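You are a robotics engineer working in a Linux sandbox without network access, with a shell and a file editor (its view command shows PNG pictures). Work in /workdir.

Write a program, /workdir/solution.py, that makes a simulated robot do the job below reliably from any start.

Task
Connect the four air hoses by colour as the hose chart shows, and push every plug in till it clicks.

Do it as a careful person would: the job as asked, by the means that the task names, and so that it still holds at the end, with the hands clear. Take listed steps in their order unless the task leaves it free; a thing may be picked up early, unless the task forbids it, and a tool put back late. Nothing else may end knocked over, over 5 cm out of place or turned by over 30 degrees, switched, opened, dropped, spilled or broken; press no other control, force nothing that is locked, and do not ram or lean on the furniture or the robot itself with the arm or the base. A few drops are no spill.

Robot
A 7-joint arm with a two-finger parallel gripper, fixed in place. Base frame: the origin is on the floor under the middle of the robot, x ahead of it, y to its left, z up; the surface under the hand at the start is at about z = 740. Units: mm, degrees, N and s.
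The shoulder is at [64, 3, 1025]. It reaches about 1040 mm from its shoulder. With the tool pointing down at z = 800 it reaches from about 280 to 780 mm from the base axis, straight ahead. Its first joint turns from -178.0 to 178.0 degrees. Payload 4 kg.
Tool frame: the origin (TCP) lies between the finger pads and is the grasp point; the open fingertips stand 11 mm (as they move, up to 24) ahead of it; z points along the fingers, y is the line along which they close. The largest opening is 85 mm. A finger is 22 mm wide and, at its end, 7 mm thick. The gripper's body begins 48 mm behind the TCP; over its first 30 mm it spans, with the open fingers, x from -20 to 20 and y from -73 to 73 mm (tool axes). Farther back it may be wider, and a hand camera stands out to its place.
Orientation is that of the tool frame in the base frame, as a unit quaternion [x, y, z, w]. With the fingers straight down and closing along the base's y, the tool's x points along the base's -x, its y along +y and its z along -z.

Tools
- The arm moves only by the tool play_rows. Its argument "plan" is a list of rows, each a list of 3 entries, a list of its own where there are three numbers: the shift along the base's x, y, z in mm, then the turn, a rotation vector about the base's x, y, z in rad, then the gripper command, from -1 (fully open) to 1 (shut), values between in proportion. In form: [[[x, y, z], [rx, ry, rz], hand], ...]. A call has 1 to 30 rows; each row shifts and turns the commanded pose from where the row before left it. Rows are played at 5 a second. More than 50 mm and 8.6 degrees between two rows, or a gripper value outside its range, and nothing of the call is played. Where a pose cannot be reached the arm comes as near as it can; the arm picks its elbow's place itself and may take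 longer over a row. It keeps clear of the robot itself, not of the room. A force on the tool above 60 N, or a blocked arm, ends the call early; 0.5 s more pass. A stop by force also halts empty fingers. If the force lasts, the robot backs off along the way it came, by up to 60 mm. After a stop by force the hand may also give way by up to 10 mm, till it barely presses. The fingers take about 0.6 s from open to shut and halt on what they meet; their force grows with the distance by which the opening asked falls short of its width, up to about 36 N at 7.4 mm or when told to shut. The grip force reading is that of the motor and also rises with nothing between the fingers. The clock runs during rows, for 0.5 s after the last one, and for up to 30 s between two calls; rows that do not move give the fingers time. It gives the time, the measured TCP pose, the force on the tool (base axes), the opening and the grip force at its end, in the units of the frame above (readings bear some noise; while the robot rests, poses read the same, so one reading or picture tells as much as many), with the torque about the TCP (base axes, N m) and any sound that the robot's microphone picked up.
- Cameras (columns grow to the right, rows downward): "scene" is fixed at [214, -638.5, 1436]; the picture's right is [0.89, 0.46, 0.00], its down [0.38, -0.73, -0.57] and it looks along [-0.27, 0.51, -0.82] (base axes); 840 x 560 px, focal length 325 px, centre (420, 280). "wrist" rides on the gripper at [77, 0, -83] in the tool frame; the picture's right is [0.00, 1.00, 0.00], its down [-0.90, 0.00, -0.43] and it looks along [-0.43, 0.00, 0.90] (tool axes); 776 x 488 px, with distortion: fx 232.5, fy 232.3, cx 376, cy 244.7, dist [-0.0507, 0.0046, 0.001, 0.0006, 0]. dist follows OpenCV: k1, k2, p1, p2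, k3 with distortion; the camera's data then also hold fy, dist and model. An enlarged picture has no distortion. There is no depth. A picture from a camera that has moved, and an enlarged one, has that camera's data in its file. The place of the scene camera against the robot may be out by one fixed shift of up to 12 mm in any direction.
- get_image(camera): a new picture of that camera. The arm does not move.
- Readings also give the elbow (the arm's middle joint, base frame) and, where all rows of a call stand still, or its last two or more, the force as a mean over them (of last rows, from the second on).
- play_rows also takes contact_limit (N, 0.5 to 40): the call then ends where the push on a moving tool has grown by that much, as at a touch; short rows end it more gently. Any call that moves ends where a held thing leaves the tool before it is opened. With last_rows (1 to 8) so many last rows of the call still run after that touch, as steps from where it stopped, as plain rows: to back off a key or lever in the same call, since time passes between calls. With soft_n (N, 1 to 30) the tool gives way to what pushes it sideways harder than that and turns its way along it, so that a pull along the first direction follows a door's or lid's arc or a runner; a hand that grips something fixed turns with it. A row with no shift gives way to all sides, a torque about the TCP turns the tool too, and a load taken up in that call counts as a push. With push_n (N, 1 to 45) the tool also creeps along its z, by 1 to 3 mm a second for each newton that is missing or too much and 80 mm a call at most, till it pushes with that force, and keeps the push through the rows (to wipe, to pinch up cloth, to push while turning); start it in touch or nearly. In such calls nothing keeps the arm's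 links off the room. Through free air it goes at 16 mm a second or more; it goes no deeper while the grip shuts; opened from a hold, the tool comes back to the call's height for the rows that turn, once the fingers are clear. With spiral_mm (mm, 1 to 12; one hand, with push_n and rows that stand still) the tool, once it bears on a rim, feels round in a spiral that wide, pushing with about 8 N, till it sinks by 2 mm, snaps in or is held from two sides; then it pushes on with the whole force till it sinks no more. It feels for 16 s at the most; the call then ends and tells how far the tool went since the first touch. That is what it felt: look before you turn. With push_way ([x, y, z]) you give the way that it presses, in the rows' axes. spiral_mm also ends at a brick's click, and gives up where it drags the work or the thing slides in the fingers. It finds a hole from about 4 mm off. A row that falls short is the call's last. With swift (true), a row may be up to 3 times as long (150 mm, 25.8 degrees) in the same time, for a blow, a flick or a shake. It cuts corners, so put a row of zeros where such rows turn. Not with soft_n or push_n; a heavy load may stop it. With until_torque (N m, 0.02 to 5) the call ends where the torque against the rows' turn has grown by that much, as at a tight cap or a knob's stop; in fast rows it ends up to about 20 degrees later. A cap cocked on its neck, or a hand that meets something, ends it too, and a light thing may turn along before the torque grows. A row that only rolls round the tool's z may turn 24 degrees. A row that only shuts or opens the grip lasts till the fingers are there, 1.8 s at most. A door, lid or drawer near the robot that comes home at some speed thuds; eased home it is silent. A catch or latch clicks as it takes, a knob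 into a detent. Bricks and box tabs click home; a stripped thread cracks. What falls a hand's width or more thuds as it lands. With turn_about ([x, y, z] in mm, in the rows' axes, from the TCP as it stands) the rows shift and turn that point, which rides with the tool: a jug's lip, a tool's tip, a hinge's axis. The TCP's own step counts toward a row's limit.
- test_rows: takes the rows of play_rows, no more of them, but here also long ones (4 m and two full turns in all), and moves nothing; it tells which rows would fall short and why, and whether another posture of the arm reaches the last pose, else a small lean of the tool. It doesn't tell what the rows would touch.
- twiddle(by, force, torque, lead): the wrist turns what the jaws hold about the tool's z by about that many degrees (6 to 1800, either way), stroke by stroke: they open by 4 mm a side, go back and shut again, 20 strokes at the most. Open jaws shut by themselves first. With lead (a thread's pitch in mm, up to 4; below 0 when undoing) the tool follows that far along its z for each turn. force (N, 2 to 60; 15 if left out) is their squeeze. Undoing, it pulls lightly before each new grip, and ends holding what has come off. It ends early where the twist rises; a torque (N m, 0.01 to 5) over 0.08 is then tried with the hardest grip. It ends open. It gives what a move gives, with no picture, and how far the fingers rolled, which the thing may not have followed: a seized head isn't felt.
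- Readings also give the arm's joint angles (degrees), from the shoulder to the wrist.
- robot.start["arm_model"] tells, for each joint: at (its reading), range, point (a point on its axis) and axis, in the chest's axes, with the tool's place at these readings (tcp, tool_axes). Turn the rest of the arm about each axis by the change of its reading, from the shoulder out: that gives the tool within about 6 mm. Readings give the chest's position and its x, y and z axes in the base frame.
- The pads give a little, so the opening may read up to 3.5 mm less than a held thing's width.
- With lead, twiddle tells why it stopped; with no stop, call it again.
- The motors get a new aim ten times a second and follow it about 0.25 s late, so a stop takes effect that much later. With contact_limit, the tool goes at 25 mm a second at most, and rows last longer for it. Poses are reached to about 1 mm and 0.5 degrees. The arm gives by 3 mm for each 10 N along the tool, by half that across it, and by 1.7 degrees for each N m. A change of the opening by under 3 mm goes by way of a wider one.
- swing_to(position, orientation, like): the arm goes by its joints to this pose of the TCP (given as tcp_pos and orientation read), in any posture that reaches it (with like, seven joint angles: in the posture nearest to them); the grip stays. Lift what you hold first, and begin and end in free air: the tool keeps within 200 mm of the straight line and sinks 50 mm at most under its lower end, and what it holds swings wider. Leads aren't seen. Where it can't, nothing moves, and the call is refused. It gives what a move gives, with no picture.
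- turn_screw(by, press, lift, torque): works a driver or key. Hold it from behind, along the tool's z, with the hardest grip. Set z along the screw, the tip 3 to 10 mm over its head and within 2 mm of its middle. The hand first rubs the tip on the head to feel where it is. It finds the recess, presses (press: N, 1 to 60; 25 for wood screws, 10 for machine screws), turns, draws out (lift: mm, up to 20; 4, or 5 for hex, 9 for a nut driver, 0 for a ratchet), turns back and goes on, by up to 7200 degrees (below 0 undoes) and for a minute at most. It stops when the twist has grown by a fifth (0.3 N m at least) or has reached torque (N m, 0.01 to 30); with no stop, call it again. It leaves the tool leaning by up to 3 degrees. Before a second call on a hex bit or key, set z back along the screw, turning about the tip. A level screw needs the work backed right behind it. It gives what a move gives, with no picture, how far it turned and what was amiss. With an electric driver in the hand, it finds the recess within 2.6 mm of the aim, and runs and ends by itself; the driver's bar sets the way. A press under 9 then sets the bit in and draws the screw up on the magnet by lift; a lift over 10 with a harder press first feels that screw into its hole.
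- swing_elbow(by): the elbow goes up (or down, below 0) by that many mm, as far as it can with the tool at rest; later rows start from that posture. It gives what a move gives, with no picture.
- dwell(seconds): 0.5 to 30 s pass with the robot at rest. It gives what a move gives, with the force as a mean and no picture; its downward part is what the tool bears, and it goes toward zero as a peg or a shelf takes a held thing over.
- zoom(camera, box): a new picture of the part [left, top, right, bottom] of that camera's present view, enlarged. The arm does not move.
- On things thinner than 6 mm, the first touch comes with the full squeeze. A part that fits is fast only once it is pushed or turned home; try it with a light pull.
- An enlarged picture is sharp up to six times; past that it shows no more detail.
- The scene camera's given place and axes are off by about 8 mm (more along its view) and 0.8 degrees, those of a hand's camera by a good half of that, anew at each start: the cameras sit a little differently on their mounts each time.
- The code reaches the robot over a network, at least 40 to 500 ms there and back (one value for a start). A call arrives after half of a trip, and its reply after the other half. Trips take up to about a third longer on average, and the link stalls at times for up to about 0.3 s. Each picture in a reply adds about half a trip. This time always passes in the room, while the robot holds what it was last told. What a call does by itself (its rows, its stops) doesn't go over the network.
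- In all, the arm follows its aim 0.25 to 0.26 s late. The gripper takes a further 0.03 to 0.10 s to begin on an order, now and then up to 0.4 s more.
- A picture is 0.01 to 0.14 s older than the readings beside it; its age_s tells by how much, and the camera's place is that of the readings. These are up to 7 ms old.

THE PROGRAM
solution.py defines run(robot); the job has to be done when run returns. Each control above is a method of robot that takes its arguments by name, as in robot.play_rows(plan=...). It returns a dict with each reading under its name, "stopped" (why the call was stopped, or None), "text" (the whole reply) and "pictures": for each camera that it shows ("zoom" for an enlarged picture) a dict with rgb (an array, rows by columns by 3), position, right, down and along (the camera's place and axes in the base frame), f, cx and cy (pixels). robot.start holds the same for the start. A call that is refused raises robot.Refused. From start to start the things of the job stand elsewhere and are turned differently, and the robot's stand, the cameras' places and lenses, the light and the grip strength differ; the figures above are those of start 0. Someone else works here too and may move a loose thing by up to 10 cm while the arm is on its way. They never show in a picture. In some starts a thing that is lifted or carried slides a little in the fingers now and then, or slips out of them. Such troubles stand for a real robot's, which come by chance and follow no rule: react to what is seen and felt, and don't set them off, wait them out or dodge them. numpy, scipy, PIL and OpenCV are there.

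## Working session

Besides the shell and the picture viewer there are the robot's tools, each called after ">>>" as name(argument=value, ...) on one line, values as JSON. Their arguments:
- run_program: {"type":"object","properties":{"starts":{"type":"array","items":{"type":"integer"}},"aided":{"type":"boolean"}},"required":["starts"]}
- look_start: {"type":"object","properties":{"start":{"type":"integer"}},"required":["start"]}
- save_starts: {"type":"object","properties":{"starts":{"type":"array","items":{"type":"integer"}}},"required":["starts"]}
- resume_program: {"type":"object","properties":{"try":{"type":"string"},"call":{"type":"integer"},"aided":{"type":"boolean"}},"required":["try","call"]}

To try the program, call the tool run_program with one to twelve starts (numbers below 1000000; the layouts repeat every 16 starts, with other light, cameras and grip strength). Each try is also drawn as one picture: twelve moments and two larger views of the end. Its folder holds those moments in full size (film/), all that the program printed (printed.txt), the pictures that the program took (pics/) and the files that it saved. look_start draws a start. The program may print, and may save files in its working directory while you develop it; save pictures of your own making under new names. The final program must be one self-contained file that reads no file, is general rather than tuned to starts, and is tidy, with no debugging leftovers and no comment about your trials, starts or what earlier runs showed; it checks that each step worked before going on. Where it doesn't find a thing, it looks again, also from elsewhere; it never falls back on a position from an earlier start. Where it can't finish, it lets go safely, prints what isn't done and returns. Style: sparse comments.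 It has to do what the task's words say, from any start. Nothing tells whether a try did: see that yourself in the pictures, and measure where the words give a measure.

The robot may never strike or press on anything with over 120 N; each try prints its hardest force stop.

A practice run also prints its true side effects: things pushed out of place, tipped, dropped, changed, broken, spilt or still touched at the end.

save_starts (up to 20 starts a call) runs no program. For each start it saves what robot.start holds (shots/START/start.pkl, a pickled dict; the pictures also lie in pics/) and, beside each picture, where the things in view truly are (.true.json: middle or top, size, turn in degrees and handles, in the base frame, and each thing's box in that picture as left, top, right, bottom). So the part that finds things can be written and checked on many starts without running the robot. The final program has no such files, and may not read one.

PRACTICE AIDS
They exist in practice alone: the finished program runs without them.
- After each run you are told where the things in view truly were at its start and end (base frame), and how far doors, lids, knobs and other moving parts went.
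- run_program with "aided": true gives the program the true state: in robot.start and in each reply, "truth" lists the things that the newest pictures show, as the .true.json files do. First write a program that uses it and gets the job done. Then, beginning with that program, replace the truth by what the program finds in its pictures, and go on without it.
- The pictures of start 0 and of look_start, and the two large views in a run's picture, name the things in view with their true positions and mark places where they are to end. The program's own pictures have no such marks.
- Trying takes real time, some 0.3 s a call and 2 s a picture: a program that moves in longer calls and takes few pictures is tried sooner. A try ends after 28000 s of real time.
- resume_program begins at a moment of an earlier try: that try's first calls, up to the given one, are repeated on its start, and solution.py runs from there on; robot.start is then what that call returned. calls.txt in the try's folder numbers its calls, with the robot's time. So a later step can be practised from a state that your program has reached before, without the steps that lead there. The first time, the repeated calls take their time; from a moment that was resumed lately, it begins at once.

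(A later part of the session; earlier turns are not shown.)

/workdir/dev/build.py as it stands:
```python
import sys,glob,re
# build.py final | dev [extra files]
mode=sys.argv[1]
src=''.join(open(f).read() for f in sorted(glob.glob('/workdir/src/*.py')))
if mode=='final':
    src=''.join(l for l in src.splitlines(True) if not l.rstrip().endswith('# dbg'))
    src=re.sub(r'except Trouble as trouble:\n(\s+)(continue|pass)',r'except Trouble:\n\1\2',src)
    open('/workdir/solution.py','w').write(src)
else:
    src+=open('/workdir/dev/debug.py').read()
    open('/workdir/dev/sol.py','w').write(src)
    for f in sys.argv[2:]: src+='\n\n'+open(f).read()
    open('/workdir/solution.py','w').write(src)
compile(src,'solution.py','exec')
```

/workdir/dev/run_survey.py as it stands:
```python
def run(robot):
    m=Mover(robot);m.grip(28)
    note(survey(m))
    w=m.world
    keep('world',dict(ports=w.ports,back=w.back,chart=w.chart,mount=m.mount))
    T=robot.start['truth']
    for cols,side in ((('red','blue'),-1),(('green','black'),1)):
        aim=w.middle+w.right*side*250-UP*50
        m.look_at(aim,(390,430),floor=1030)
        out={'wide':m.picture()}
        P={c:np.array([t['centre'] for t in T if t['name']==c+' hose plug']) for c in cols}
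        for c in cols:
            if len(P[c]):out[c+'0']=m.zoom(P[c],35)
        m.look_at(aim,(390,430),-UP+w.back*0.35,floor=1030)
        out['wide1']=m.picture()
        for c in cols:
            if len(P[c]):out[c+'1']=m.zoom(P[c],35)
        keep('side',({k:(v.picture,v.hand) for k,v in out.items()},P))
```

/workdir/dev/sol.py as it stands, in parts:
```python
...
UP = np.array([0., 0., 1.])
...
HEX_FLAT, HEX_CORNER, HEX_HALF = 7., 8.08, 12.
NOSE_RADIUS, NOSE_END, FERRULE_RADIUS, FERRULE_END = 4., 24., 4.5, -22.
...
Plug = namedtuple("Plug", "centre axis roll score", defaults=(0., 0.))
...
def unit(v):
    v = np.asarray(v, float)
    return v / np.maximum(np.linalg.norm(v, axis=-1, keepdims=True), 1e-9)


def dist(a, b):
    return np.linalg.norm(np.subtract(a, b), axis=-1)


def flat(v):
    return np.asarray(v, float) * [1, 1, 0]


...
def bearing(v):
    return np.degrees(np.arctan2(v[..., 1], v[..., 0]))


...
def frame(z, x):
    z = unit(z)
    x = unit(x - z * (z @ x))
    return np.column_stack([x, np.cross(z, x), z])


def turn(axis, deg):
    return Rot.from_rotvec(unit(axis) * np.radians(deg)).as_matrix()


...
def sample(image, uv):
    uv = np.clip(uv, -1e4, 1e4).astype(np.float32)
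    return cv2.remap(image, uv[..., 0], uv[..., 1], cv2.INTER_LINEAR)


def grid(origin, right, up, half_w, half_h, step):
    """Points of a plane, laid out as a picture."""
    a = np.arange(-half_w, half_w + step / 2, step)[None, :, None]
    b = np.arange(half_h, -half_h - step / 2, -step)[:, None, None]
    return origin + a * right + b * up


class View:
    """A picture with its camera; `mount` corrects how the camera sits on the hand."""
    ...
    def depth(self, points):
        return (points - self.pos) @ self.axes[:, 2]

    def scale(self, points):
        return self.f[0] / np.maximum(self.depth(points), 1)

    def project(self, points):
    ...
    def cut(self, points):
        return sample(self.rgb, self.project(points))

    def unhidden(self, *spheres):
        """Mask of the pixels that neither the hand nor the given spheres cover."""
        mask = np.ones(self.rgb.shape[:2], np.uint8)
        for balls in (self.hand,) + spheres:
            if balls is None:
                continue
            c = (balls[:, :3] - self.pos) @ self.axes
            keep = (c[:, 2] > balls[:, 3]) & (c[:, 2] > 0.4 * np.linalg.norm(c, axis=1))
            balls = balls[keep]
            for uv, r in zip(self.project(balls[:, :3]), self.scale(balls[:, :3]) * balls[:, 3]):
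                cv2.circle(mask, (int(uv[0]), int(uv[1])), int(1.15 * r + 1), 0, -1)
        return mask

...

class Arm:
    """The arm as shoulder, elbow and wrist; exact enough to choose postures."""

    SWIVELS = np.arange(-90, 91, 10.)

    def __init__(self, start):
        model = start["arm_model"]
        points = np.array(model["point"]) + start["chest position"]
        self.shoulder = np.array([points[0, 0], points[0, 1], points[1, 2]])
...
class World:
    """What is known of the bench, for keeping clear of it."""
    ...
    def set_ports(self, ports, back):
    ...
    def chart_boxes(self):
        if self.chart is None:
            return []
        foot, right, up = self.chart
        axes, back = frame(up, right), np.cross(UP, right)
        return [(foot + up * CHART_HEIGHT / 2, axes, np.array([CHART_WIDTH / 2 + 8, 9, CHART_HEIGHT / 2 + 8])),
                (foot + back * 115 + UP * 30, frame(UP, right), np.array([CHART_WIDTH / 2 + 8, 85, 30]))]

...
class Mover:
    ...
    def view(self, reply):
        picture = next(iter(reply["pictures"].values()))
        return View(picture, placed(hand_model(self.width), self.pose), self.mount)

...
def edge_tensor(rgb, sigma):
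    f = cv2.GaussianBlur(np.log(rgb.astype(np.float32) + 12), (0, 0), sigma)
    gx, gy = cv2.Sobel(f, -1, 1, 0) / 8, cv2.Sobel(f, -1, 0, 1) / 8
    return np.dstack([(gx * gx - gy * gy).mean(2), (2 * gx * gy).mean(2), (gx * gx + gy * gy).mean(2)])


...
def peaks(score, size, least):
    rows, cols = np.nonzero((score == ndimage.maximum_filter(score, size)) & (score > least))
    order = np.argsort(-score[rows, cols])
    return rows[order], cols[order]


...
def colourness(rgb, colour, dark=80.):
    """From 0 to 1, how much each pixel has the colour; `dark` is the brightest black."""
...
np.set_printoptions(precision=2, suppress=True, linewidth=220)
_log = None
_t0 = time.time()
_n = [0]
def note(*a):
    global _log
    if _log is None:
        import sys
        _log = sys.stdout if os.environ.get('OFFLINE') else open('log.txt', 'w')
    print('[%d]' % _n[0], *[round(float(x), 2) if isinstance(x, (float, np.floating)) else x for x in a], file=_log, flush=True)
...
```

>>> run_program(starts=[0,2,3,5,7,12], aided=true)

```text
start 0: the program ran to its end; ended at 83 s after 48 calls; force stops 0; side effects: none; picture: runs/011_start0/film.png
truly, at the start (base frame, mm): blue air hose middle [580.0, -82.0, 743.0]; blue hose plug middle [516.0, -185.0, 747.0], turned 56.0 degrees; blue hose plug middle [558.0, -201.0, 747.0], turned 77.0 degrees; red air hose middle [586.0, -14.0, 744.0]; red hose plug middle [480.0, -72.0, 747.0], turned 113.0 degrees; red hose plug middle [509.0, -107.0, 747.0], turned -156.0 degrees; green air hose middle [99.0, -559.0, 743.0]; green hose plug middle [89.0, -439.0, 747.0], turned 92.0 degrees; green hose plug middle [133.0, -444.0, 747.0], turned 29.0 degrees; black air hose middle [150.0, -646.0, 752.0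]; black hose plug middle [185.0, -531.0, 747.0], turned 160.0 degrees; black hose plug middle [217.0, -548.0, 747.0], turned 151.0 degrees
truly, at the end (base frame, mm): blue air hose middle [580.0, -82.0, 743.0]; blue hose plug middle [516.0, -185.0, 747.0], turned 56.0 degrees; blue hose plug middle [558.0, -201.0, 747.0], turned 77.0 degrees; red air hose middle [586.0, -14.0, 744.0]; red hose plug middle [480.0, -72.0, 747.0], turned 113.0 degrees; red hose plug middle [509.0, -107.0, 747.0], turned -156.0 degrees; green air hose middle [99.0, -559.0, 743.0]; green hose plug middle [89.0, -439.0, 747.0], turned 92.0 degrees; green hose plug middle [133.0, -444.0, 747.0], turned 29.0 degrees; black air hose middle [150.0, -646.0, 752.0]; black hose plug middle [185.0, -531.0, 747.0], turned 160.0 degrees; black hose plug middle [217.0, -548.0, 747.0], turned 151.0 degrees

start 2: the program ran to its end; ended at 83 s after 52 calls; force stops 0; side effects: none; picture: runs/011_start2/film.png
truly, at the start (base frame, mm): blue air hose middle [652.0, -292.0, 743.0]; blue hose plug middle [531.0, -297.0, 747.0], turned 14.0 degrees; blue hose plug middle [542.0, -341.0, 747.0], turned 13.0 degrees; red air hose middle [521.0, -185.0, 743.0]; red hose plug middle [416.0, -244.0, 747.0], turned 66.0 degrees; red hose plug middle [445.0, -279.0, 747.0], turned 34.0 degrees; green air hose middle [81.0, -565.0, 743.0]; green hose plug middle [110.0, -448.0, 747.0], turned 64.0 degrees; green hose plug middle [151.0, -466.0, 747.0], turned 31.0 degrees; black air hose middle [196.0, -708.0, 743.0]; black hose plug middle [247.0, -599.0, 747.0], turned 52.0 degrees; black hose plug middle [284.0, -626.0, 747.0], turned 20.0 degrees; hose chart middle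 [579.0, -637.0, 873.0], turned -145.0 degrees
truly, at the end (base frame, mm): blue air hose middle [652.0, -292.0, 743.0]; blue hose plug middle [531.0, -297.0, 747.0], turned 14.0 degrees; blue hose plug middle [542.0, -341.0, 747.0], turned 13.0 degrees; red air hose middle [521.0, -185.0, 743.0]; red hose plug middle [416.0, -244.0, 747.0], turned 66.0 degrees; red hose plug middle [445.0, -279.0, 747.0], turned 34.0 degrees; green air hose middle [81.0, -565.0, 743.0]; green hose plug middle [110.0, -448.0, 747.0], turned 64.0 degrees; green hose plug middle [151.0, -466.0, 747.0], turned 31.0 degrees; black air hose middle [196.0, -708.0, 743.0]; black hose plug middle [247.0, -599.0, 747.0], turned 52.0 degrees; black hose plug middle [284.0, -626.0, 747.0], turned 20.0 degrees

start 3: the program ran to its end; ended at 91 s after 50 calls; force stops 0; side effects: none; picture: runs/011_start3/film.png
truly, at the start (base frame, mm): blue air hose middle [711.0, -323.0, 743.0]; blue hose plug middle [596.0, -355.0, 747.0], turned 27.0 degrees; blue hose plug middle [615.0, -396.0, 747.0], turned 27.0 degrees; red air hose middle [598.0, -222.0, 743.0]; red hose plug middle [495.0, -284.0, 747.0], turned 67.0 degrees; red hose plug middle [525.0, -317.0, 747.0], turned 39.0 degrees; green air hose middle [22.0, -701.0, 743.0]; green hose plug middle [127.0, -642.0, 747.0], turned 17.0 degrees; green hose plug middle [141.0, -685.0, 747.0], turned -16.0 degrees; black air hose middle [70.0, -550.0, 743.0]; black hose plug middle [182.0, -505.0, 747.0], turned 9.0 degrees; black hose plug middle [191.0, -549.0, 747.0], turned -23.0 degrees
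truly, at the end (base frame, mm): blue air hose middle [711.0, -323.0, 743.0]; blue hose plug middle [596.0, -355.0, 747.0], turned 27.0 degrees; blue hose plug middle [615.0, -396.0, 747.0], turned 27.0 degrees; red air hose middle [598.0, -222.0, 743.0]; red hose plug middle [495.0, -284.0, 747.0], turned 67.0 degrees; red hose plug middle [525.0, -317.0, 747.0], turned 39.0 degrees; green air hose middle [22.0, -701.0, 743.0]; green hose plug middle [127.0, -642.0, 747.0], turned 17.0 degrees; green hose plug middle [141.0, -685.0, 747.0], turned -16.0 degrees; black air hose middle [70.0, -550.0, 743.0]; black hose plug middle [182.0, -505.0, 747.0], turned 9.0 degrees; black hose plug middle [191.0, -549.0, 747.0], turned -23.0 degrees

start 5: the program ran to its end; ended at 98 s after 52 calls; force stops 0; side effects: none; picture: runs/011_start5/film.png
truly, at the start (base frame, mm): blue air hose middle [537.0, 265.0, 743.0]; blue hose plug middle [545.0, 144.0, 747.0], turned 91.0 degrees; blue hose plug middle [588.0, 156.0, 747.0], turned 114.0 degrees; red air hose middle [457.0, 209.0, 743.0]; red hose plug middle [391.0, 109.0, 747.0], turned 94.0 degrees; red hose plug middle [432.0, 91.0, 747.0], turned 62.0 degrees; green air hose middle [508.0, -375.0, 743.0]; green hose plug middle [424.0, -302.0, 747.0], turned 70.0 degrees; green hose plug middle [453.0, -260.0, 747.0], turned 105.0 degrees; black air hose middle [482.0, -481.0, 743.0]; black hose plug middle [440.0, -367.0, 747.0], turned 54.0 degrees; black hose plug middle [498.0, -359.0, 747.0], turned -82.0 degrees; hose chart middle [733.0, -226.0, 873.0], turned -104.0 degrees
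truly, at the end (base frame, mm): blue air hose middle [537.0, 265.0, 743.0]; blue hose plug middle [545.0, 144.0, 747.0], turned 91.0 degrees; blue hose plug middle [588.0, 156.0, 747.0], turned 114.0 degrees; red air hose middle [457.0, 209.0, 743.0]; red hose plug middle [391.0, 109.0, 747.0], turned 94.0 degrees; red hose plug middle [432.0, 91.0, 747.0], turned 62.0 degrees; green air hose middle [508.0, -375.0, 743.0]; green hose plug middle [424.0, -302.0, 747.0], turned 70.0 degrees; green hose plug middle [453.0, -260.0, 747.0], turned 105.0 degrees; black air hose middle [482.0, -481.0, 743.0]; black hose plug middle [440.0, -367.0, 747.0], turned 54.0 degrees; black hose plug middle [498.0, -359.0, 747.0], turned -82.0 degrees

start 7: the program ran to its end; ended at 83 s after 49 calls; force stops 0; side effects: none; picture: runs/011_start7/film.png
truly, at the start (base frame, mm): blue air hose middle [718.0, -207.0, 743.0]; blue hose plug middle [600.0, -230.0, 747.0], turned 23.0 degrees; blue hose plug middle [616.0, -272.0, 747.0], turned 22.0 degrees; red air hose middle [508.0, -71.0, 743.0]; red hose plug middle [389.0, -86.0, 747.0], turned 44.0 degrees; red hose plug middle [403.0, -129.0, 747.0], turned 16.0 degrees; green air hose middle [17.0, -561.0, 743.0]; green hose plug middle [92.0, -467.0, 747.0], turned 39.0 degrees; green hose plug middle [121.0, -502.0, 747.0], turned 6.0 degrees; black air hose middle [209.0, -671.0, 743.0]; black hose plug middle [235.0, -554.0, 747.0], turned 65.0 degrees; black hose plug middle [277.0, -572.0, 747.0], turned 32.0 degrees
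truly, at the end (base frame, mm): blue air hose middle [718.0, -207.0, 743.0]; blue hose plug middle [600.0, -230.0, 747.0], turned 23.0 degrees; blue hose plug middle [616.0, -272.0, 747.0], turned 22.0 degrees; red air hose middle [508.0, -71.0, 743.0]; red hose plug middle [389.0, -86.0, 747.0], turned 44.0 degrees; red hose plug middle [403.0, -129.0, 747.0], turned 16.0 degrees; green air hose middle [17.0, -561.0, 743.0]; green hose plug middle [92.0, -467.0, 747.0], turned 39.0 degrees; green hose plug middle [121.0, -502.0, 747.0], turned 6.0 degrees; black air hose middle [209.0, -671.0, 743.0]; black hose plug middle [235.0, -554.0, 747.0], turned 65.0 degrees; black hose plug middle [277.0, -572.0, 747.0], turned 32.0 degrees

start 12: the program ran to its end; ended at 117 s after 70 calls; force stops 0; side effects: none; picture: runs/011_start12/film.png
truly, at the start (base frame, mm): blue air hose middle [872.0, -208.0, 743.0]; blue hose plug middle [772.0, -275.0, 747.0], turned 46.0 degrees; blue hose plug middle [804.0, -307.0, 747.0], turned 45.0 degrees; red air hose middle [749.0, -59.0, 743.0]; red hose plug middle [669.0, -150.0, 747.0], turned 85.0 degrees; red hose plug middle [708.0, -173.0, 747.0], turned 57.0 degrees; green air hose middle [209.0, -552.0, 743.0]; green hose plug middle [239.0, -435.0, 747.0], turned 63.0 degrees; green hose plug middle [280.0, -454.0, 747.0], turned 30.0 degrees; black air hose middle [288.0, -724.0, 743.0]; black hose plug middle [360.0, -628.0, 747.0], turned 40.0 degrees; black hose plug middle [390.0, -661.0, 747.0], turned 8.0 degrees
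truly, at the end (base frame, mm): blue air hose middle [872.0, -208.0, 743.0]; blue hose plug middle [772.0, -275.0, 747.0], turned 46.0 degrees; blue hose plug middle [804.0, -307.0, 747.0], turned 45.0 degrees; red air hose middle [749.0, -59.0, 743.0]; red hose plug middle [669.0, -150.0, 747.0], turned 85.0 degrees; red hose plug middle [708.0, -173.0, 747.0], turned 57.0 degrees; green air hose middle [209.0, -552.0, 743.0]; green hose plug middle [239.0, -435.0, 747.0], turned 63.0 degrees; green hose plug middle [280.0, -454.0, 747.0], turned 30.0 degrees; black air hose middle [288.0, -724.0, 743.0]; black hose plug middle [360.0, -628.0, 747.0], turned 40.0 degrees; black hose plug middle [390.0, -661.0, 747.0], turned 8.0 degrees
```

```bash
cd /workdir && grep -h -E "calibration|labels|find_bench|travel" runs/011_start*/log.txt; python3 - <<'E'
import pickle,numpy as np,glob
np.set_printoptions(precision=2,suppress=True,linewidth=200)
for s in (0,5,12):
    w=pickle.load(open(glob.glob(f'/workdir/runs/011_start{s}/world_*.pkl')[0],'rb'))
    P=np.array([w['ports'][n] for n in 'ABCD1234'])
    print(s,(P-np.load(f'/workdir/dev/ports{s}.npy')).T);print(w['mount'],np.load(f'/workdir/dev/d{s}.npy'))
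import cv2
rows=[]
for s in (0,3,5,12):
    ims=[]
    for f in sorted(glob.glob(f'/workdir/runs/011_start{s}/side_*.pkl')):
        o,P=pickle.load(open(f,'rb'))
        for k in o:
            if k.endswith('0'): ims.append(cv2.resize(o[k][0]['rgb'],(480,302),interpolation=cv2.INTER_AREA))
    while len(ims)<4: ims.append(np.zeros_like(ims[0]))
    rows.append(np.hstack(ims))
cv2.imwrite('/workdir/dev/t.png',np.vstack(rows)[...,::-1])
E
```

```text
[6] valve labels ['4', '3', '2', '1'] [-0.02, 0.63] [0.9  0.73 0.73 0.78]
[6] labels ['A', 'B'] [1.73] [0.82 0.82]
[6] labels ['D', 'C'] [1.78] [0.85 0.78]
[32] calibration [-1.09 -2.29 -2.9 ] [-0.2  -0.01 -0.12] z 796.64 err [0.12 0.31 1.12] [7 7 7 8 3 4 2 3] 1.83
[8] find_bench: no free place to look from
[26] valve labels ['4', '3', '2', '1'] [0.01, 0.65] [0.86 0.72 0.71 0.76]
[26] labels ['A', 'B'] [1.41] [0.91 0.87]
[26] labels ['D', 'C'] [1.79] [0.87 0.82]
[54] calibration [3.58 1.14 3.46] [0.44 0.44 0.49] z 796.95 err [0.17 0.47 1.37] [7 9 7 5 3 4 4 3] 2.24
[8] valve labels ['4', '3', '2', '1'] [-0.06, 0.53] [0.91 0.67 0.69 0.74]
[8] labels ['A', 'B'] [1.58] [0.77 0.66]
[8] labels ['D', 'C'] [1.52] [0.75 0.69]
[35] calibration [-0.52  2.   -9.64] [ 0.02  0.12 -0.41] z 796.28 err [0.15 0.34 1.36] [7 7 7 7 2 3 3 3] 2.1
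[7] valve labels ['4', '3', '2', '1'] [-0.07, 0.63] [0.89 0.7  0.71 0.76]
[7] labels ['A', 'B'] [1.69] [0.86 0.72]
[7] labels ['D', 'C'] [1.69] [0.84 0.63]
[33] calibration [ 2.57 -1.98  0.16] [-0.07 -0.13 -0.69] z 796.87 err [0.2  0.42 1.65] [7 8 7 7 2 3 3 3] 2.29
[8] valve labels ['1', '2', '3', '4'] [0.62, -0.02] [0.73 0.74 0.76 0.71]
[8] labels ['A', 'B'] [1.79] [0.88 0.88]
[8] labels ['D', 'C'] [1.58] [0.68 0.61]
[36] calibration [-0.26 -2.95  2.01] [-0.12  0.27  0.09] z 796.5 err [0.13 0.37 2.33] [5 8 6 7 2 4 4 3] 1.8
[6] valve labels ['4', '3', '2', '1'] [-0.04, 0.67] [0.88 0.74 0.74 0.77]
[6] labels ['A', 'B'] [1.72] [0.83 0.79]
[6] labels ['D', 'C'] [1.71] [0.82 0.71]
[33] calibration [-0.58 -0.84 -4.17] [-0.11  0.05  0.18] z 796.94 err [0.13 0.28 0.5 ] [7 7 7 7 3 4 3 3] 1.82
0 [[-0.77 -0.65 -0.49  0.1  -0.13  0.01 -0.07  0.14]
 [-0.42 -0.6   0.03 -0.42  0.2   0.    0.09 -0.06]
 [-0.01 -0.09  0.18 -0.11  0.08  0.02  0.06 -0.02]]
[-1.09 -2.29 -2.9  -0.   -0.   -0.  ] [-1.3  -2.6  -3.59 -0.01  0.    0.  ]
5 [[ 0.66 -0.03  0.1  -0.32 -0.13 -0.31 -0.6  -0.46]
 [ 0.4   0.36  0.72  0.66 -0.21 -0.22 -0.2  -0.22]
 [-0.6  -0.68 -0.63 -0.58 -0.7  -0.69 -0.68 -0.8 ]]
[-0.26 -2.95  2.01 -0.    0.    0.  ] [-0.18 -3.08  1.12 -0.    0.   -0.  ]
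12 [[ 0.97  0.67  0.43 -0.3  -0.34 -0.61 -0.9  -1.06]
 [-0.32  0.01  0.56  1.19 -0.88 -0.63 -0.32 -0.15]
 [-0.53 -0.42 -0.44 -0.39 -0.44 -0.42 -0.4  -0.46]]
[3.58 1.14 3.46 0.01 0.01 0.01] [4.07 1.32 3.35 0.01 0.01 0.  ]
```

View /workdir/dev/t.png

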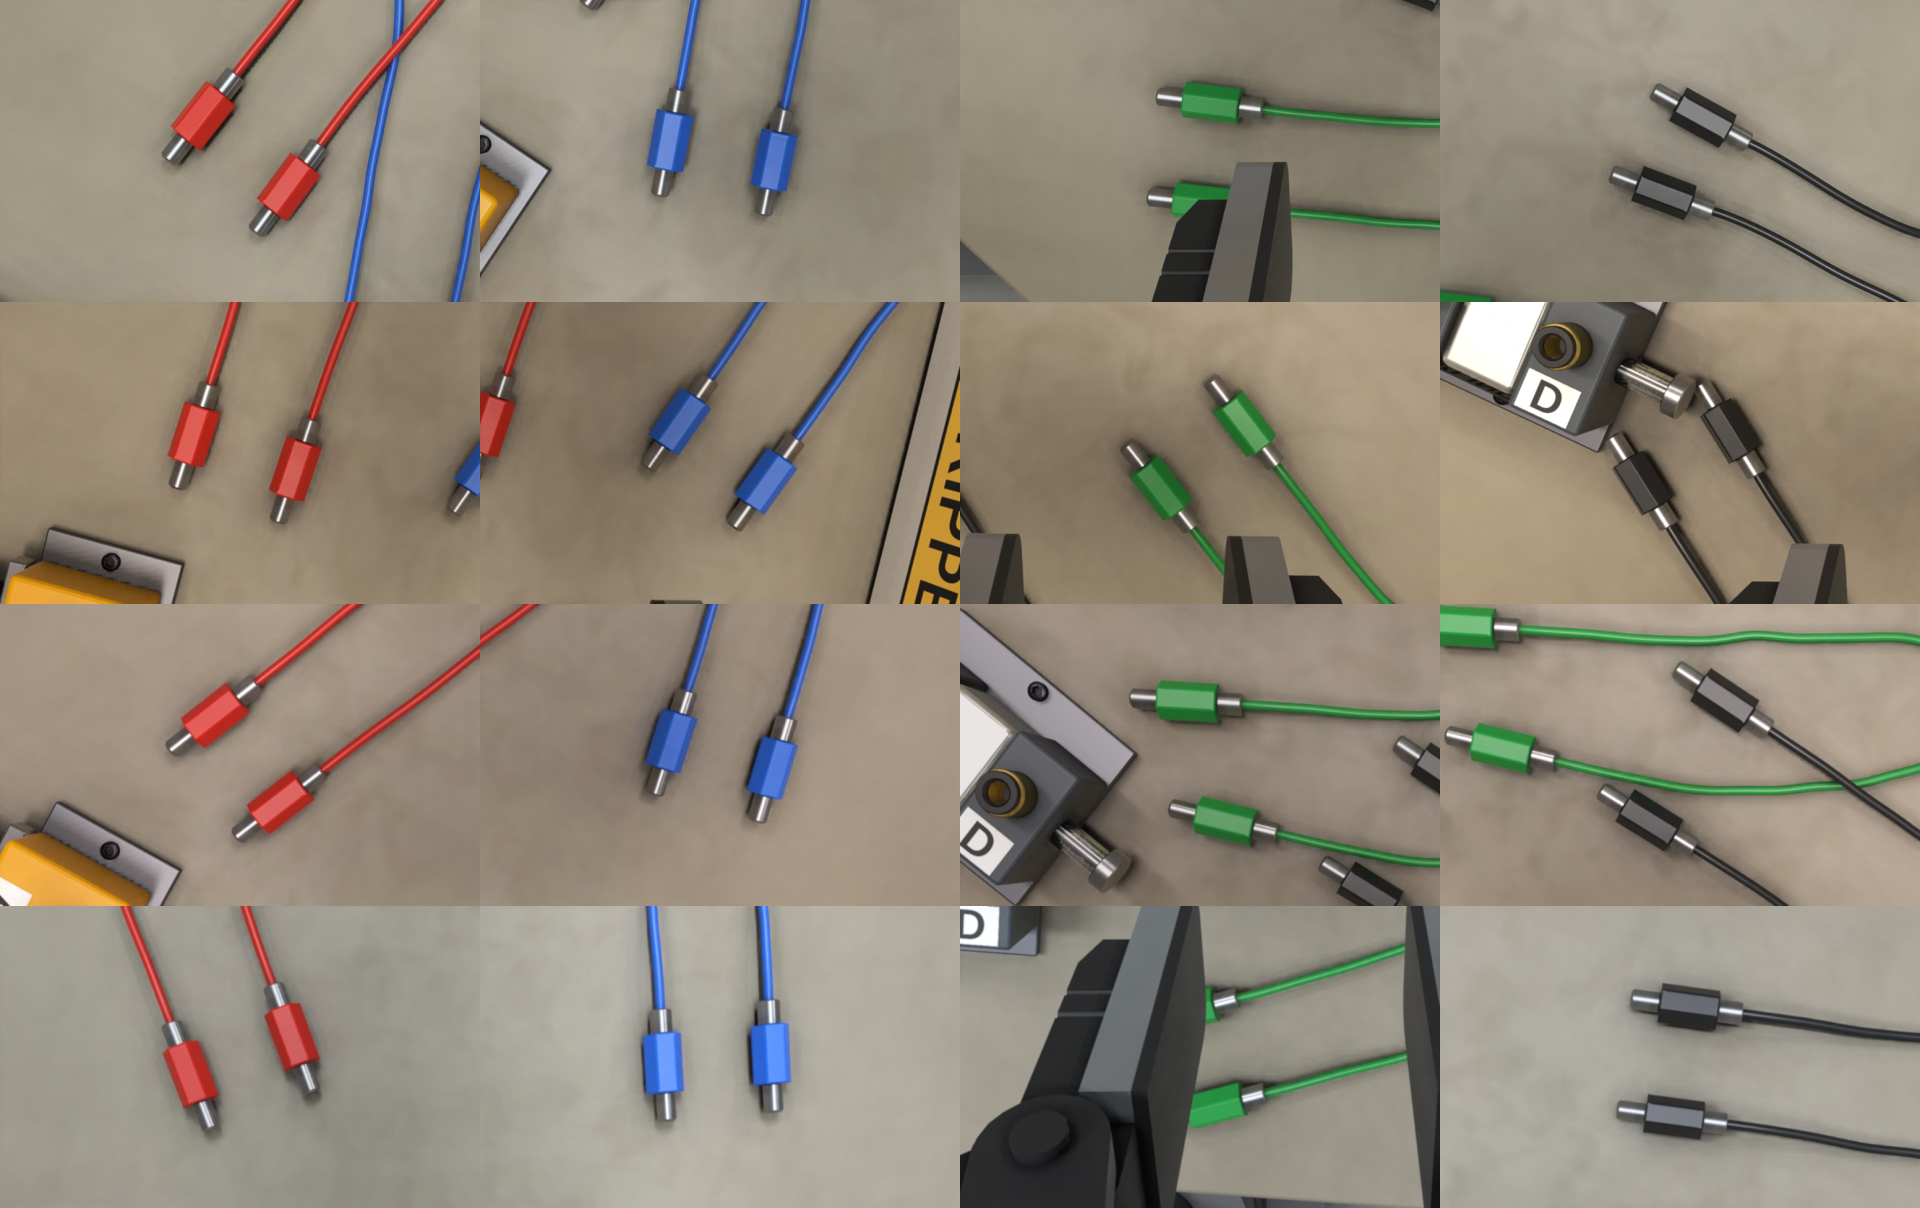

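```bash
cd /workdir && cat > src/d_sight.py <<'E'


def tint_map(rgb, colour):
    return colourness(rgb, colour, 0.5 * np.percentile(rgb.max(2)[rgb.max(2) > 0], 65) + 8 if rgb.any() else 1)


def plug_spots(view, colour, world, hide_blocks):
    """Rough plugs of this colour that the view shows, as if they lay on the table."""
    points = grid(flat(world.middle) + UP * (world.table + 8), world.right, world.back, 750, 520, 1.5)
    shown = view.sees(points, boxes=world.chart_boxes()[:1] + world.boxes * hide_blocks)
    tint = tint_map(view.cut(points) * shown[..., None], colour) * shown
    if colour == "black":
        tint = cv2.morphologyEx(tint, cv2.MORPH_CLOSE, np.ones((4, 4)))
    x, y = np.meshgrid(np.arange(-15, 16) * 1.5, np.arange(15, -16, -1) * 1.5)
    angles, scores = np.arange(0, 180, 15.), []
    for a in np.radians(angles):
        s, t = abs(x * np.cos(a) + y * np.sin(a)), abs(y * np.cos(a) - x * np.sin(a))
        inside = (s < 11) & (t < 6.5)
        around = ((s < 12) & (t > 10) & (t < 15)) | ((s > 15) & (s < 21) & (t < 9))
        kernel = inside / inside.sum() - 1.2 * around / around.sum()
        scores.append(cv2.filter2D(tint, -1, kernel.astype(np.float32)))
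    score, angle = np.max(scores, 0), angles[np.argmax(scores, 0)]
    spots = []
    for r, c in zip(*peaks(score, 11, 0.33)):
        if all(dist(points[r, c], s.centre) > 12 for s in spots):
            spots.append(Plug(points[r, c], turn(UP, angle[r, c]) @ world.right, 0., score[r, c]))
    return spots


class Patch:
    """The part of a view round a plug, made ready for matching a model to it."""

    STEP, HALF = 0.25, 55.

    def __init__(self, view, centre, colour):
        self.eye, self.range = view.pos, dist(centre, view.pos)
        self.axes = frame(centre - view.pos, view.axes[:, 0])
        points = grid(centre, self.axes[:, 0], -self.axes[:, 1], self.HALF, self.HALF, self.STEP)
        rgb = view.cut(points)
        self.shown = cv2.erode(view.sees(points).astype(np.float32), np.ones((7, 7)))
        tint = tint_map(rgb * (self.shown > 0)[..., None], colour)
        if colour == "black":
            tint = cv2.morphologyEx(tint, cv2.MORPH_CLOSE, np.ones((25, 25)))
        self.tint = cv2.GaussianBlur(tint, (0, 0), 0.8 / self.STEP)
        self.edges = []
        for blur in (1.1, 0.4):
            t = edge_tensor(rgb, blur / self.STEP)
            crest = cv2.dilate(t[..., 2], np.ones((int(3 * blur / self.STEP) | 1,) * 2))
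            self.edges.append(t[..., :2] / (crest + (0.05 * self.STEP / blur) ** 2)[..., None])

    def locate(self, points):
        c = (points - self.eye) @ self.axes
        return (c[..., :2] * self.range / c[..., 2:] + self.HALF) / self.STEP

    def tint_match(self, centre, axis):
        side = unit(np.cross(axis, self.eye - centre))
        marks = np.array([(s, t, 1 / 9) for s in (-9, 0, 9) for t in (-5.5, 0, 5.5)]
                         + [(s, t, -1 / 10) for s in (-8, 0, 8) for t in (-11, 11)]
                         + [(s, t, -1 / 10) for s in (-18, 18) for t in (-6.5, 6.5)]
                         + [(s, 0, w) for s, w in ((-28, 0.15), (-33, 0.1), (30, -0.15), (35, -0.1))])
        uv = self.locate(centre[:, None] + marks[:, :1] * axis[:, None] + marks[:, 1:2] * side[:, None])
        shown = sample(self.shown, uv)
        return (sample(self.tint, uv) * shown + 0.4 * (1 - shown) * (marks[:, 2] > 0)) @ marks[:, 2]

    def edge_match(self, centre, axis, roll, level):
        sight = unit(self.eye - centre)[:, None]
        centre, axis = centre[:, None], axis[:, None]
        level_side = unit(np.cross(axis, UP + [0.01, 0, 0]))
        a = np.radians(roll[:, None] + 60 * np.arange(6))[..., None]
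        corner = np.cos(a) * level_side + np.sin(a) * np.cross(level_side, axis)
        following = np.roll(corner, -1, 1)
        front = np.sum((corner + following) * sight, -1) > 0
        towards = np.sum(axis * sight, -1)
        side = unit(np.cross(axis, sight))
        marks = []
        for s in (-9, -3, 3, 9):
            other = np.roll(front, 1, 1)
            marks.append((centre + s * axis + HEX_CORNER * corner, axis, (front ^ other) + 0.35 * (front & other)))
        for end in (-1, 1):
            other = end * towards > 0
            marks.append((centre + end * HEX_HALF * axis + HEX_CORNER * (corner + following) / 2,
                          following - corner, (front ^ other) + 0.7 * (front & other)))
        for tip, radius in ((NOSE_END, NOSE_RADIUS), (FERRULE_END, FERRULE_RADIUS)):
            for s, t in itertools.product((2, 6), (-1, 1)):
                marks.append((centre + (tip - s * np.sign(tip)) * axis + t * radius * side, axis, 0.7))
            rim = np.cross(side, axis) * (radius * np.sign(-tip * towards))[..., None]
            marks.append((centre + tip * axis + rim, side, 1.))
        points = np.concatenate([m[0] for m in marks], 1)
        ways = np.concatenate([np.broadcast_to(m[1], m[0].shape) for m in marks], 1)
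        weight = np.concatenate([np.broadcast_to(m[2], m[0].shape[:2]) for m in marks], 1)
        uv = self.locate(points)
        d = unit(self.locate(points + 0.1 * ways) - uv)
        t, shown = sample(self.edges[level], uv), sample(self.shown, uv)
        value = t[..., 0] * (d[..., 1] ** 2 - d[..., 0] ** 2) - 2 * t[..., 1] * d[..., 0] * d[..., 1]
        return np.sum((value * shown + 0.25 * (1 - shown)) * weight, 1) / weight.sum(1)


def climb(worth, spread, rounds, rng):
    """Search round zero for the highest worth, narrowing the spread round by round."""
    mean, cover = np.zeros(len(spread)), np.diag(np.square(spread))
    best, top = mean, -np.inf
    for _ in range(rounds):
        x = np.vstack([best, rng.multivariate_normal(mean, cover, 260)])
        value = worth(x)
        elite = x[np.argsort(-value)[:26]]
        best, top = elite[0], value.max()
        mean, cover = elite.mean(0), 0.75 * np.cov(elite.T) + 0.25 * cover
    return best, top


def fit_plug(patches, guess, reach=3., rise=0., swing=12., either_way=True):
    """Match the plug's model to the patches; without `rise` it keeps its height and slope."""
    rng, results = np.random.default_rng(0), []
    rays = unit(patches[0].eye - guess.centre)

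    def moved(plug, x):
        side = unit(np.cross(UP + [0.01, 0, 0], plug.axis))
        centre = plug.centre + flat(x[:, :3]) + x[:, 2:3] * rays / max(rays[2], 0.5)
        tilt = np.radians(x[:, 3:5])
        return centre, unit(plug.axis + tilt[:, :1] * side + tilt[:, 1:] * np.cross(plug.axis, side)), plug.roll + x[:, 5]

    for sign in (1, -1)[:1 + either_way]:
        plug = guess._replace(axis=sign * guess.axis)
        for level, share, spread in ((0, 1., [reach, reach, rise, swing, min(3 * rise, 15), 25]),
                                     (1, 0.3, [0.5, 0.5, min(rise, 1.5), 2, min(3 * rise, 4), 15])):
            def worth(x):
                centre, axis, roll = moved(plug, x)
                return np.mean([p.edge_match(centre, axis, roll, level) + share * p.tint_match(centre, axis)
                                for p in patches], 0) / (1 + share)

            best, score = climb(worth, spread, 9, rng)
            plug = Plug(*(v[0] for v in moved(plug, best[None])), score)
        results.append(plug)
    note("  fit", [round(float(r.score), 2) for r in results]) if VERBOSE else None  # dbg
    return max(results, key=lambda p: p.score)
E
python3 - <<'E'
s=open('/workdir/src/a_core.py').read()
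a=s.index('    def unhidden');b=s.index('class Arm')
s=s[:a]+'''    def unhidden(self, boxes=()):
        """Mask of the pixels that neither the hand nor the given boxes cover."""
        mask = np.ones(self.rgb.shape[:2], np.uint8)
        c = (self.hand[:, :3] - self.pos) @ self.axes
        balls = self.hand[(c[:, 2] > self.hand[:, 3]) & (c[:, 2] > 0.4 * np.linalg.norm(c, axis=1))]
        for uv, r in zip(self.project(balls[:, :3]), self.scale(balls[:, :3]) * balls[:, 3]):
            cv2.circle(mask, (int(uv[0]), int(uv[1])), int(1.15 * r + 1), 0, -1)
        for centre, axes, half in boxes:
            points = centre + (np.array(list(itertools.product(np.linspace(-1, 1, 7), repeat=3))) * half) @ axes.T
            points = points[self.depth(points) > 0.35 * dist(points, self.pos)]
            if len(points):
                cv2.fillConvexPoly(mask, cv2.convexHull(self.project(points).astype(np.int32)), 0)
        return mask

    def sees(self, points, boxes=()):
        ahead = self.depth(points) > 0.35 * dist(points, self.pos)
        return (sample(self.unhidden(boxes), self.project(points)) > 0) & ahead


'''+s[b:]
open('/workdir/src/a_core.py','w').write(s)
s=open('/workdir/dev/debug.py').read()
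s=s.replace("_log = None\n","_log = None\nVERBOSE = False\n",1)
open('/workdir/dev/debug.py','w').write(s)
E
cat > dev/t3.py <<'E'
import os,sys,glob,pickle,time
os.environ['OFFLINE']='1'
sys.path.insert(0,'/workdir/dev')
import sol
from sol import *
def load_world(d):
    w=pickle.load(open(glob.glob(d+'/world_*.pkl')[0],'rb'))
    W=World(np.array([64,3,1025.]));W.set_ports(w['ports'],w['back']);W.chart=w['chart']
    return W,w['mount']
if __name__=='__main__':
  for d in sys.argv[1:]:
    W,mount=load_world(d)
    for f in sorted(glob.glob(d+'/side_*.pkl')):
        o,P=pickle.load(open(f,'rb'))
        V={k:View(p,h,mount) for k,(p,h) in o.items()}
        for c in P:
            t=time.time();sp=plug_spots(V['wide'],c,W,c=='black');t=time.time()-t
            print(d[-8:],c,'spots',[(round(float(s.score),2),round(float(dist(P[c],s.centre).min()),1)) for s in sp[:6]],'%.1fs'%t)
            for s in sp[:4]:
                if dist(P[c],s.centre).min()>10: continue
                t=time.time()
                p0=Patch(V[c+'0'],s.centre,c);p1=Patch(V[c+'1'],s.centre,c)
                sol.VERBOSE=False
                a=fit_plug([p0],s._replace(centre=s.centre-UP*0.7))
                a2=fit_plug([p0],a._replace(axis=-a.axis),1,either_way=False)
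                b=fit_plug([p0,p1],a,1.,4.,3.,False)
                T=P[c][dist(P[c],s.centre).argmin()]
                print('   one',a.centre+a.axis-T,'%.1f r%.0f s%.2f/%.2f'%(bearing(a.axis),a.roll%60,a.score,a2.score),' two',b.centre+b.axis-T,'%.1f p%.1f r%.0f s%.2f'%(bearing(b.axis),np.degrees(b.axis[2]),b.roll%60,b.score),'%.1fs'%(time.time()-t))
E
python3 dev/build.py dev dev/run_survey.py; python3 dev/t3.py runs/011_start0 runs/011_start3 runs/011_start5 runs/011_start12
```

```text
1_start0 red spots [(1.0, 1.1), (1.0, 1.2), (0.36, 147.1)] 1.4s
   one [-0.74 -0.62 -0.07] -137.6 r55 s0.75/0.55  two [-0.46 -1.04 -0.36] -137.0 p-3.6 r4 s0.74 1.1s
   one [-1.45 -0.62 -0.07] -140.1 r57 s0.74/0.52  two [-1.44 -0.89  0.76] -140.4 p-1.8 r57 s0.76 0.8s
1_start0 blue spots [(1.0, 1.7), (0.97, 1.2)] 1.1s
   one [-0.92 -0.56 -0.06] -111.5 r13 s0.71/0.56  two [-0.91 -0.64 -0.43] -111.8 p0.7 r2 s0.72 1.2s
   one [-0.98 -0.75 -0.07] -111.2 r20 s0.74/0.53  two [-0.98 -0.7   0.09] -111.5 p0.9 r4 s0.72 1.0s
1_start0 green spots [(1.0, 1.1), (0.9, 3.0), (0.4, 53.1), (0.4, 67.0), (0.4, 38.4), (0.39, 196.4)] 1.1s
   one [-1.16 -0.67 -0.07] 83.0 r5 s0.66/0.54  two [-0.71 -1.18  2.02] 82.8 p0.4 r6 s0.66 0.8s
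   one [-1.47 -0.76 -0.07] 82.1 r13 s0.49/0.45  two [-1.91 -1.19  0.39] 84.7 p-3.6 r2 s0.57 0.9s
1_start0 black spots [(0.7, 3.1), (0.62, 720.7), (0.6, 634.4), (0.52, 748.9), (0.52, 127.6), (0.52, 500.4)] 1.4s
   one [-1.02 -0.98 -0.07] 69.7 r56 s0.75/0.55  two [-1.07 -1.03 -0.16] 69.8 p0.9 r5 s0.73 0.9s
1_start3 red spots [(1.0, 1.5), (1.0, 1.7)] 1.0s
   one [-1.36 -0.64  0.16] -137.8 r18 s0.75/0.58  two [-1.18 -0.58  1.18] -138.2 p1.4 r3 s0.74 0.8s
   one [-1.37 -0.31  0.16] -137.7 r4 s0.76/0.60  two [-1.14 -0.29  0.85] -138.3 p2.1 r4 s0.75 0.8s
1_start3 blue spots [(0.99, 1.6), (0.98, 2.9)] 1.0s
   one [-1.48 -0.55  0.16] -153.7 r6 s0.75/0.57  two [-1.43 -0.43  0.88] -153.5 p-0.4 r5 s0.76 1.0s
   one [-0.37  0.13  0.16] -153.6 r3 s0.79/0.58  two [-0.36  0.23  0.77] -153.6 p0.0 r1 s0.78 0.9s
1_start3 green spots [(1.0, 2.6), (1.0, 2.3), (0.33, 40.2)] 1.0s
   one [-1.28 -0.1   0.16] 18.9 r6 s0.69/0.53  two [-0.99 -0.12  1.04] 19.0 p-2.0 r5 s0.68 1.0s
   one [-0.76  0.22  0.16] 18.8 r16 s0.73/0.54  two [-0.39  0.26  1.5 ] 18.9 p0.6 r57 s0.72 1.0s
1_start3 black spots [(0.92, 3.0), (0.81, 4.1), (0.71, 577.1), (0.64, 111.7), (0.63, 607.1), (0.58, 193.8)] 1.2s
   one [-2.02 -2.18  0.16] 10.4 r17 s0.65/0.51  two [-1.63 -0.65  0.43] 11.2 p5.3 r45 s0.61 1.2s
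   one [-1.7  -1.62  0.16] 11.8 r14 s0.64/0.52  two [-1.7  -0.27 -0.39] 11.8 p-6.3 r55 s0.62 1.1s
1_start5 red spots [(1.0, 1.7), (0.99, 0.9), (0.4, 195.2), (0.37, 50.6), (0.37, 153.4), (0.37, 83.1)] 1.2s
   one [ 0.79  0.07 -0.2 ] -112.8 r45 s0.72/0.56  two [0.87 0.03 0.61] -113.4 p3.0 r3 s0.73 1.1s
   one [ 0.63  0.08 -0.2 ] -112.7 r52 s0.70/0.56  two [0.74 0.06 0.52] -112.8 p3.3 r5 s0.72 1.1s
1_start5 blue spots [(1.0, 1.2), (1.0, 1.7)] 1.5s
   one [ 0.55  0.22 -0.2 ] -76.6 r3 s0.75/0.57  two [0.51 0.03 0.43] -77.0 p1.1 r0 s0.75 1.1s
   one [ 1.11 -0.02 -0.2 ] -74.6 r2 s0.75/0.55  two [ 1.01 -0.09  0.33] -74.7 p0.2 r59 s0.71 1.0s
1_start5 green spots [(1.0, 0.9), (1.0, 0.6)] 1.4s
   one [ 1.   -0.02 -0.2 ] 116.5 r14 s0.70/0.52  two [ 1.27 -0.15  0.44] 116.7 p0.3 r58 s0.71 1.3s
   one [ 0.35  0.28 -0.2 ] 127.2 r57 s0.69/0.50  two [ 0.47 -0.04  0.86] 127.0 p0.5 r57 s0.71 1.0s
1_start5 black spots [(0.67, 2.5), (0.57, 519.4), (0.54, 251.1), (0.53, 685.1), (0.52, 507.8), (0.51, 153.9)] 1.7s
   one [ 1.25 -0.45 -0.2 ] 98.2 r56 s0.68/0.50  two [ 0.94 -0.33 -4.98] 98.3 p0.5 r42 s0.66 1.2s
_start12 red spots [(1.0, 1.6), (1.0, 1.8)] 1.1s
   one [-0.22 -0.9   0.23] -120.7 r54 s0.70/0.52  two [-0.03 -0.78  0.35] -120.6 p-4.2 r4 s0.73 1.3s
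   one [ 0.1  -0.87  0.23] -120.6 r53 s0.72/0.49  two [ 0.32 -0.85  0.97] -120.9 p-2.5 r52 s0.73 1.1s
_start12 blue spots [(0.99, 1.3), (0.94, 1.9)] 1.1s
   one [-0.49 -1.45  0.23] -135.8 r2 s0.76/0.55  two [-0.86 -1.04  2.09] -136.1 p0.4 r2 s0.76 0.9s
   one [ 0.22 -1.01  0.23] -135.7 r4 s0.79/0.59  two [-0.08 -0.87  1.9 ] -135.8 p0.1 r3 s0.77 0.9s
_start12 green spots [(0.72, 8.0), (0.46, 57.8), (0.44, 37.5), (0.44, 38.5), (0.38, 168.3), (0.38, 83.6)] 1.0s
   one [-5.28 -2.26  0.23] -36.0 r15 s0.35/0.31  two [-4.21 -2.87 -0.93] -26.5 p-5.1 r49 s0.38 1.1s
_start12 black spots [(0.71, 668.6), (0.68, 800.9), (0.68, 597.4), (0.66, 891.3), (0.6, 157.1), (0.57, 187.2)] 1.2s
```

```bash
cd /workdir && cat > /tmp/v.py <<'E'
import sys;sys.path.insert(0,'/workdir/dev')
from t3 import *
rows=[]
for s in (0,5,12):
    d=f'runs/011_start{s}';W,mount=load_world(d)
    o,P=pickle.load(open(sorted(glob.glob(d+'/side_*.pkl'))[1],'rb'))
    V=View(*o['wide'],mount)
    points = grid(flat(W.middle) + UP * (W.table + 8)+W.right*200, W.right, W.back, 450, 300, 1.5)
    shown = V.sees(points, boxes=W.chart_boxes()[:1] + W.boxes)
    rgb=V.cut(points);t=tint_map(rgb*shown[...,None],'black')*shown
    rows.append(np.hstack([rgb,np.dstack([t*255,t*255,t*255+(~shown)*90]).astype(np.uint8)]))
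cv2.imwrite('dev/t.png',np.vstack(rows)[...,::-1])
E
python3 /tmp/v.py
```

```text
(no output)
```

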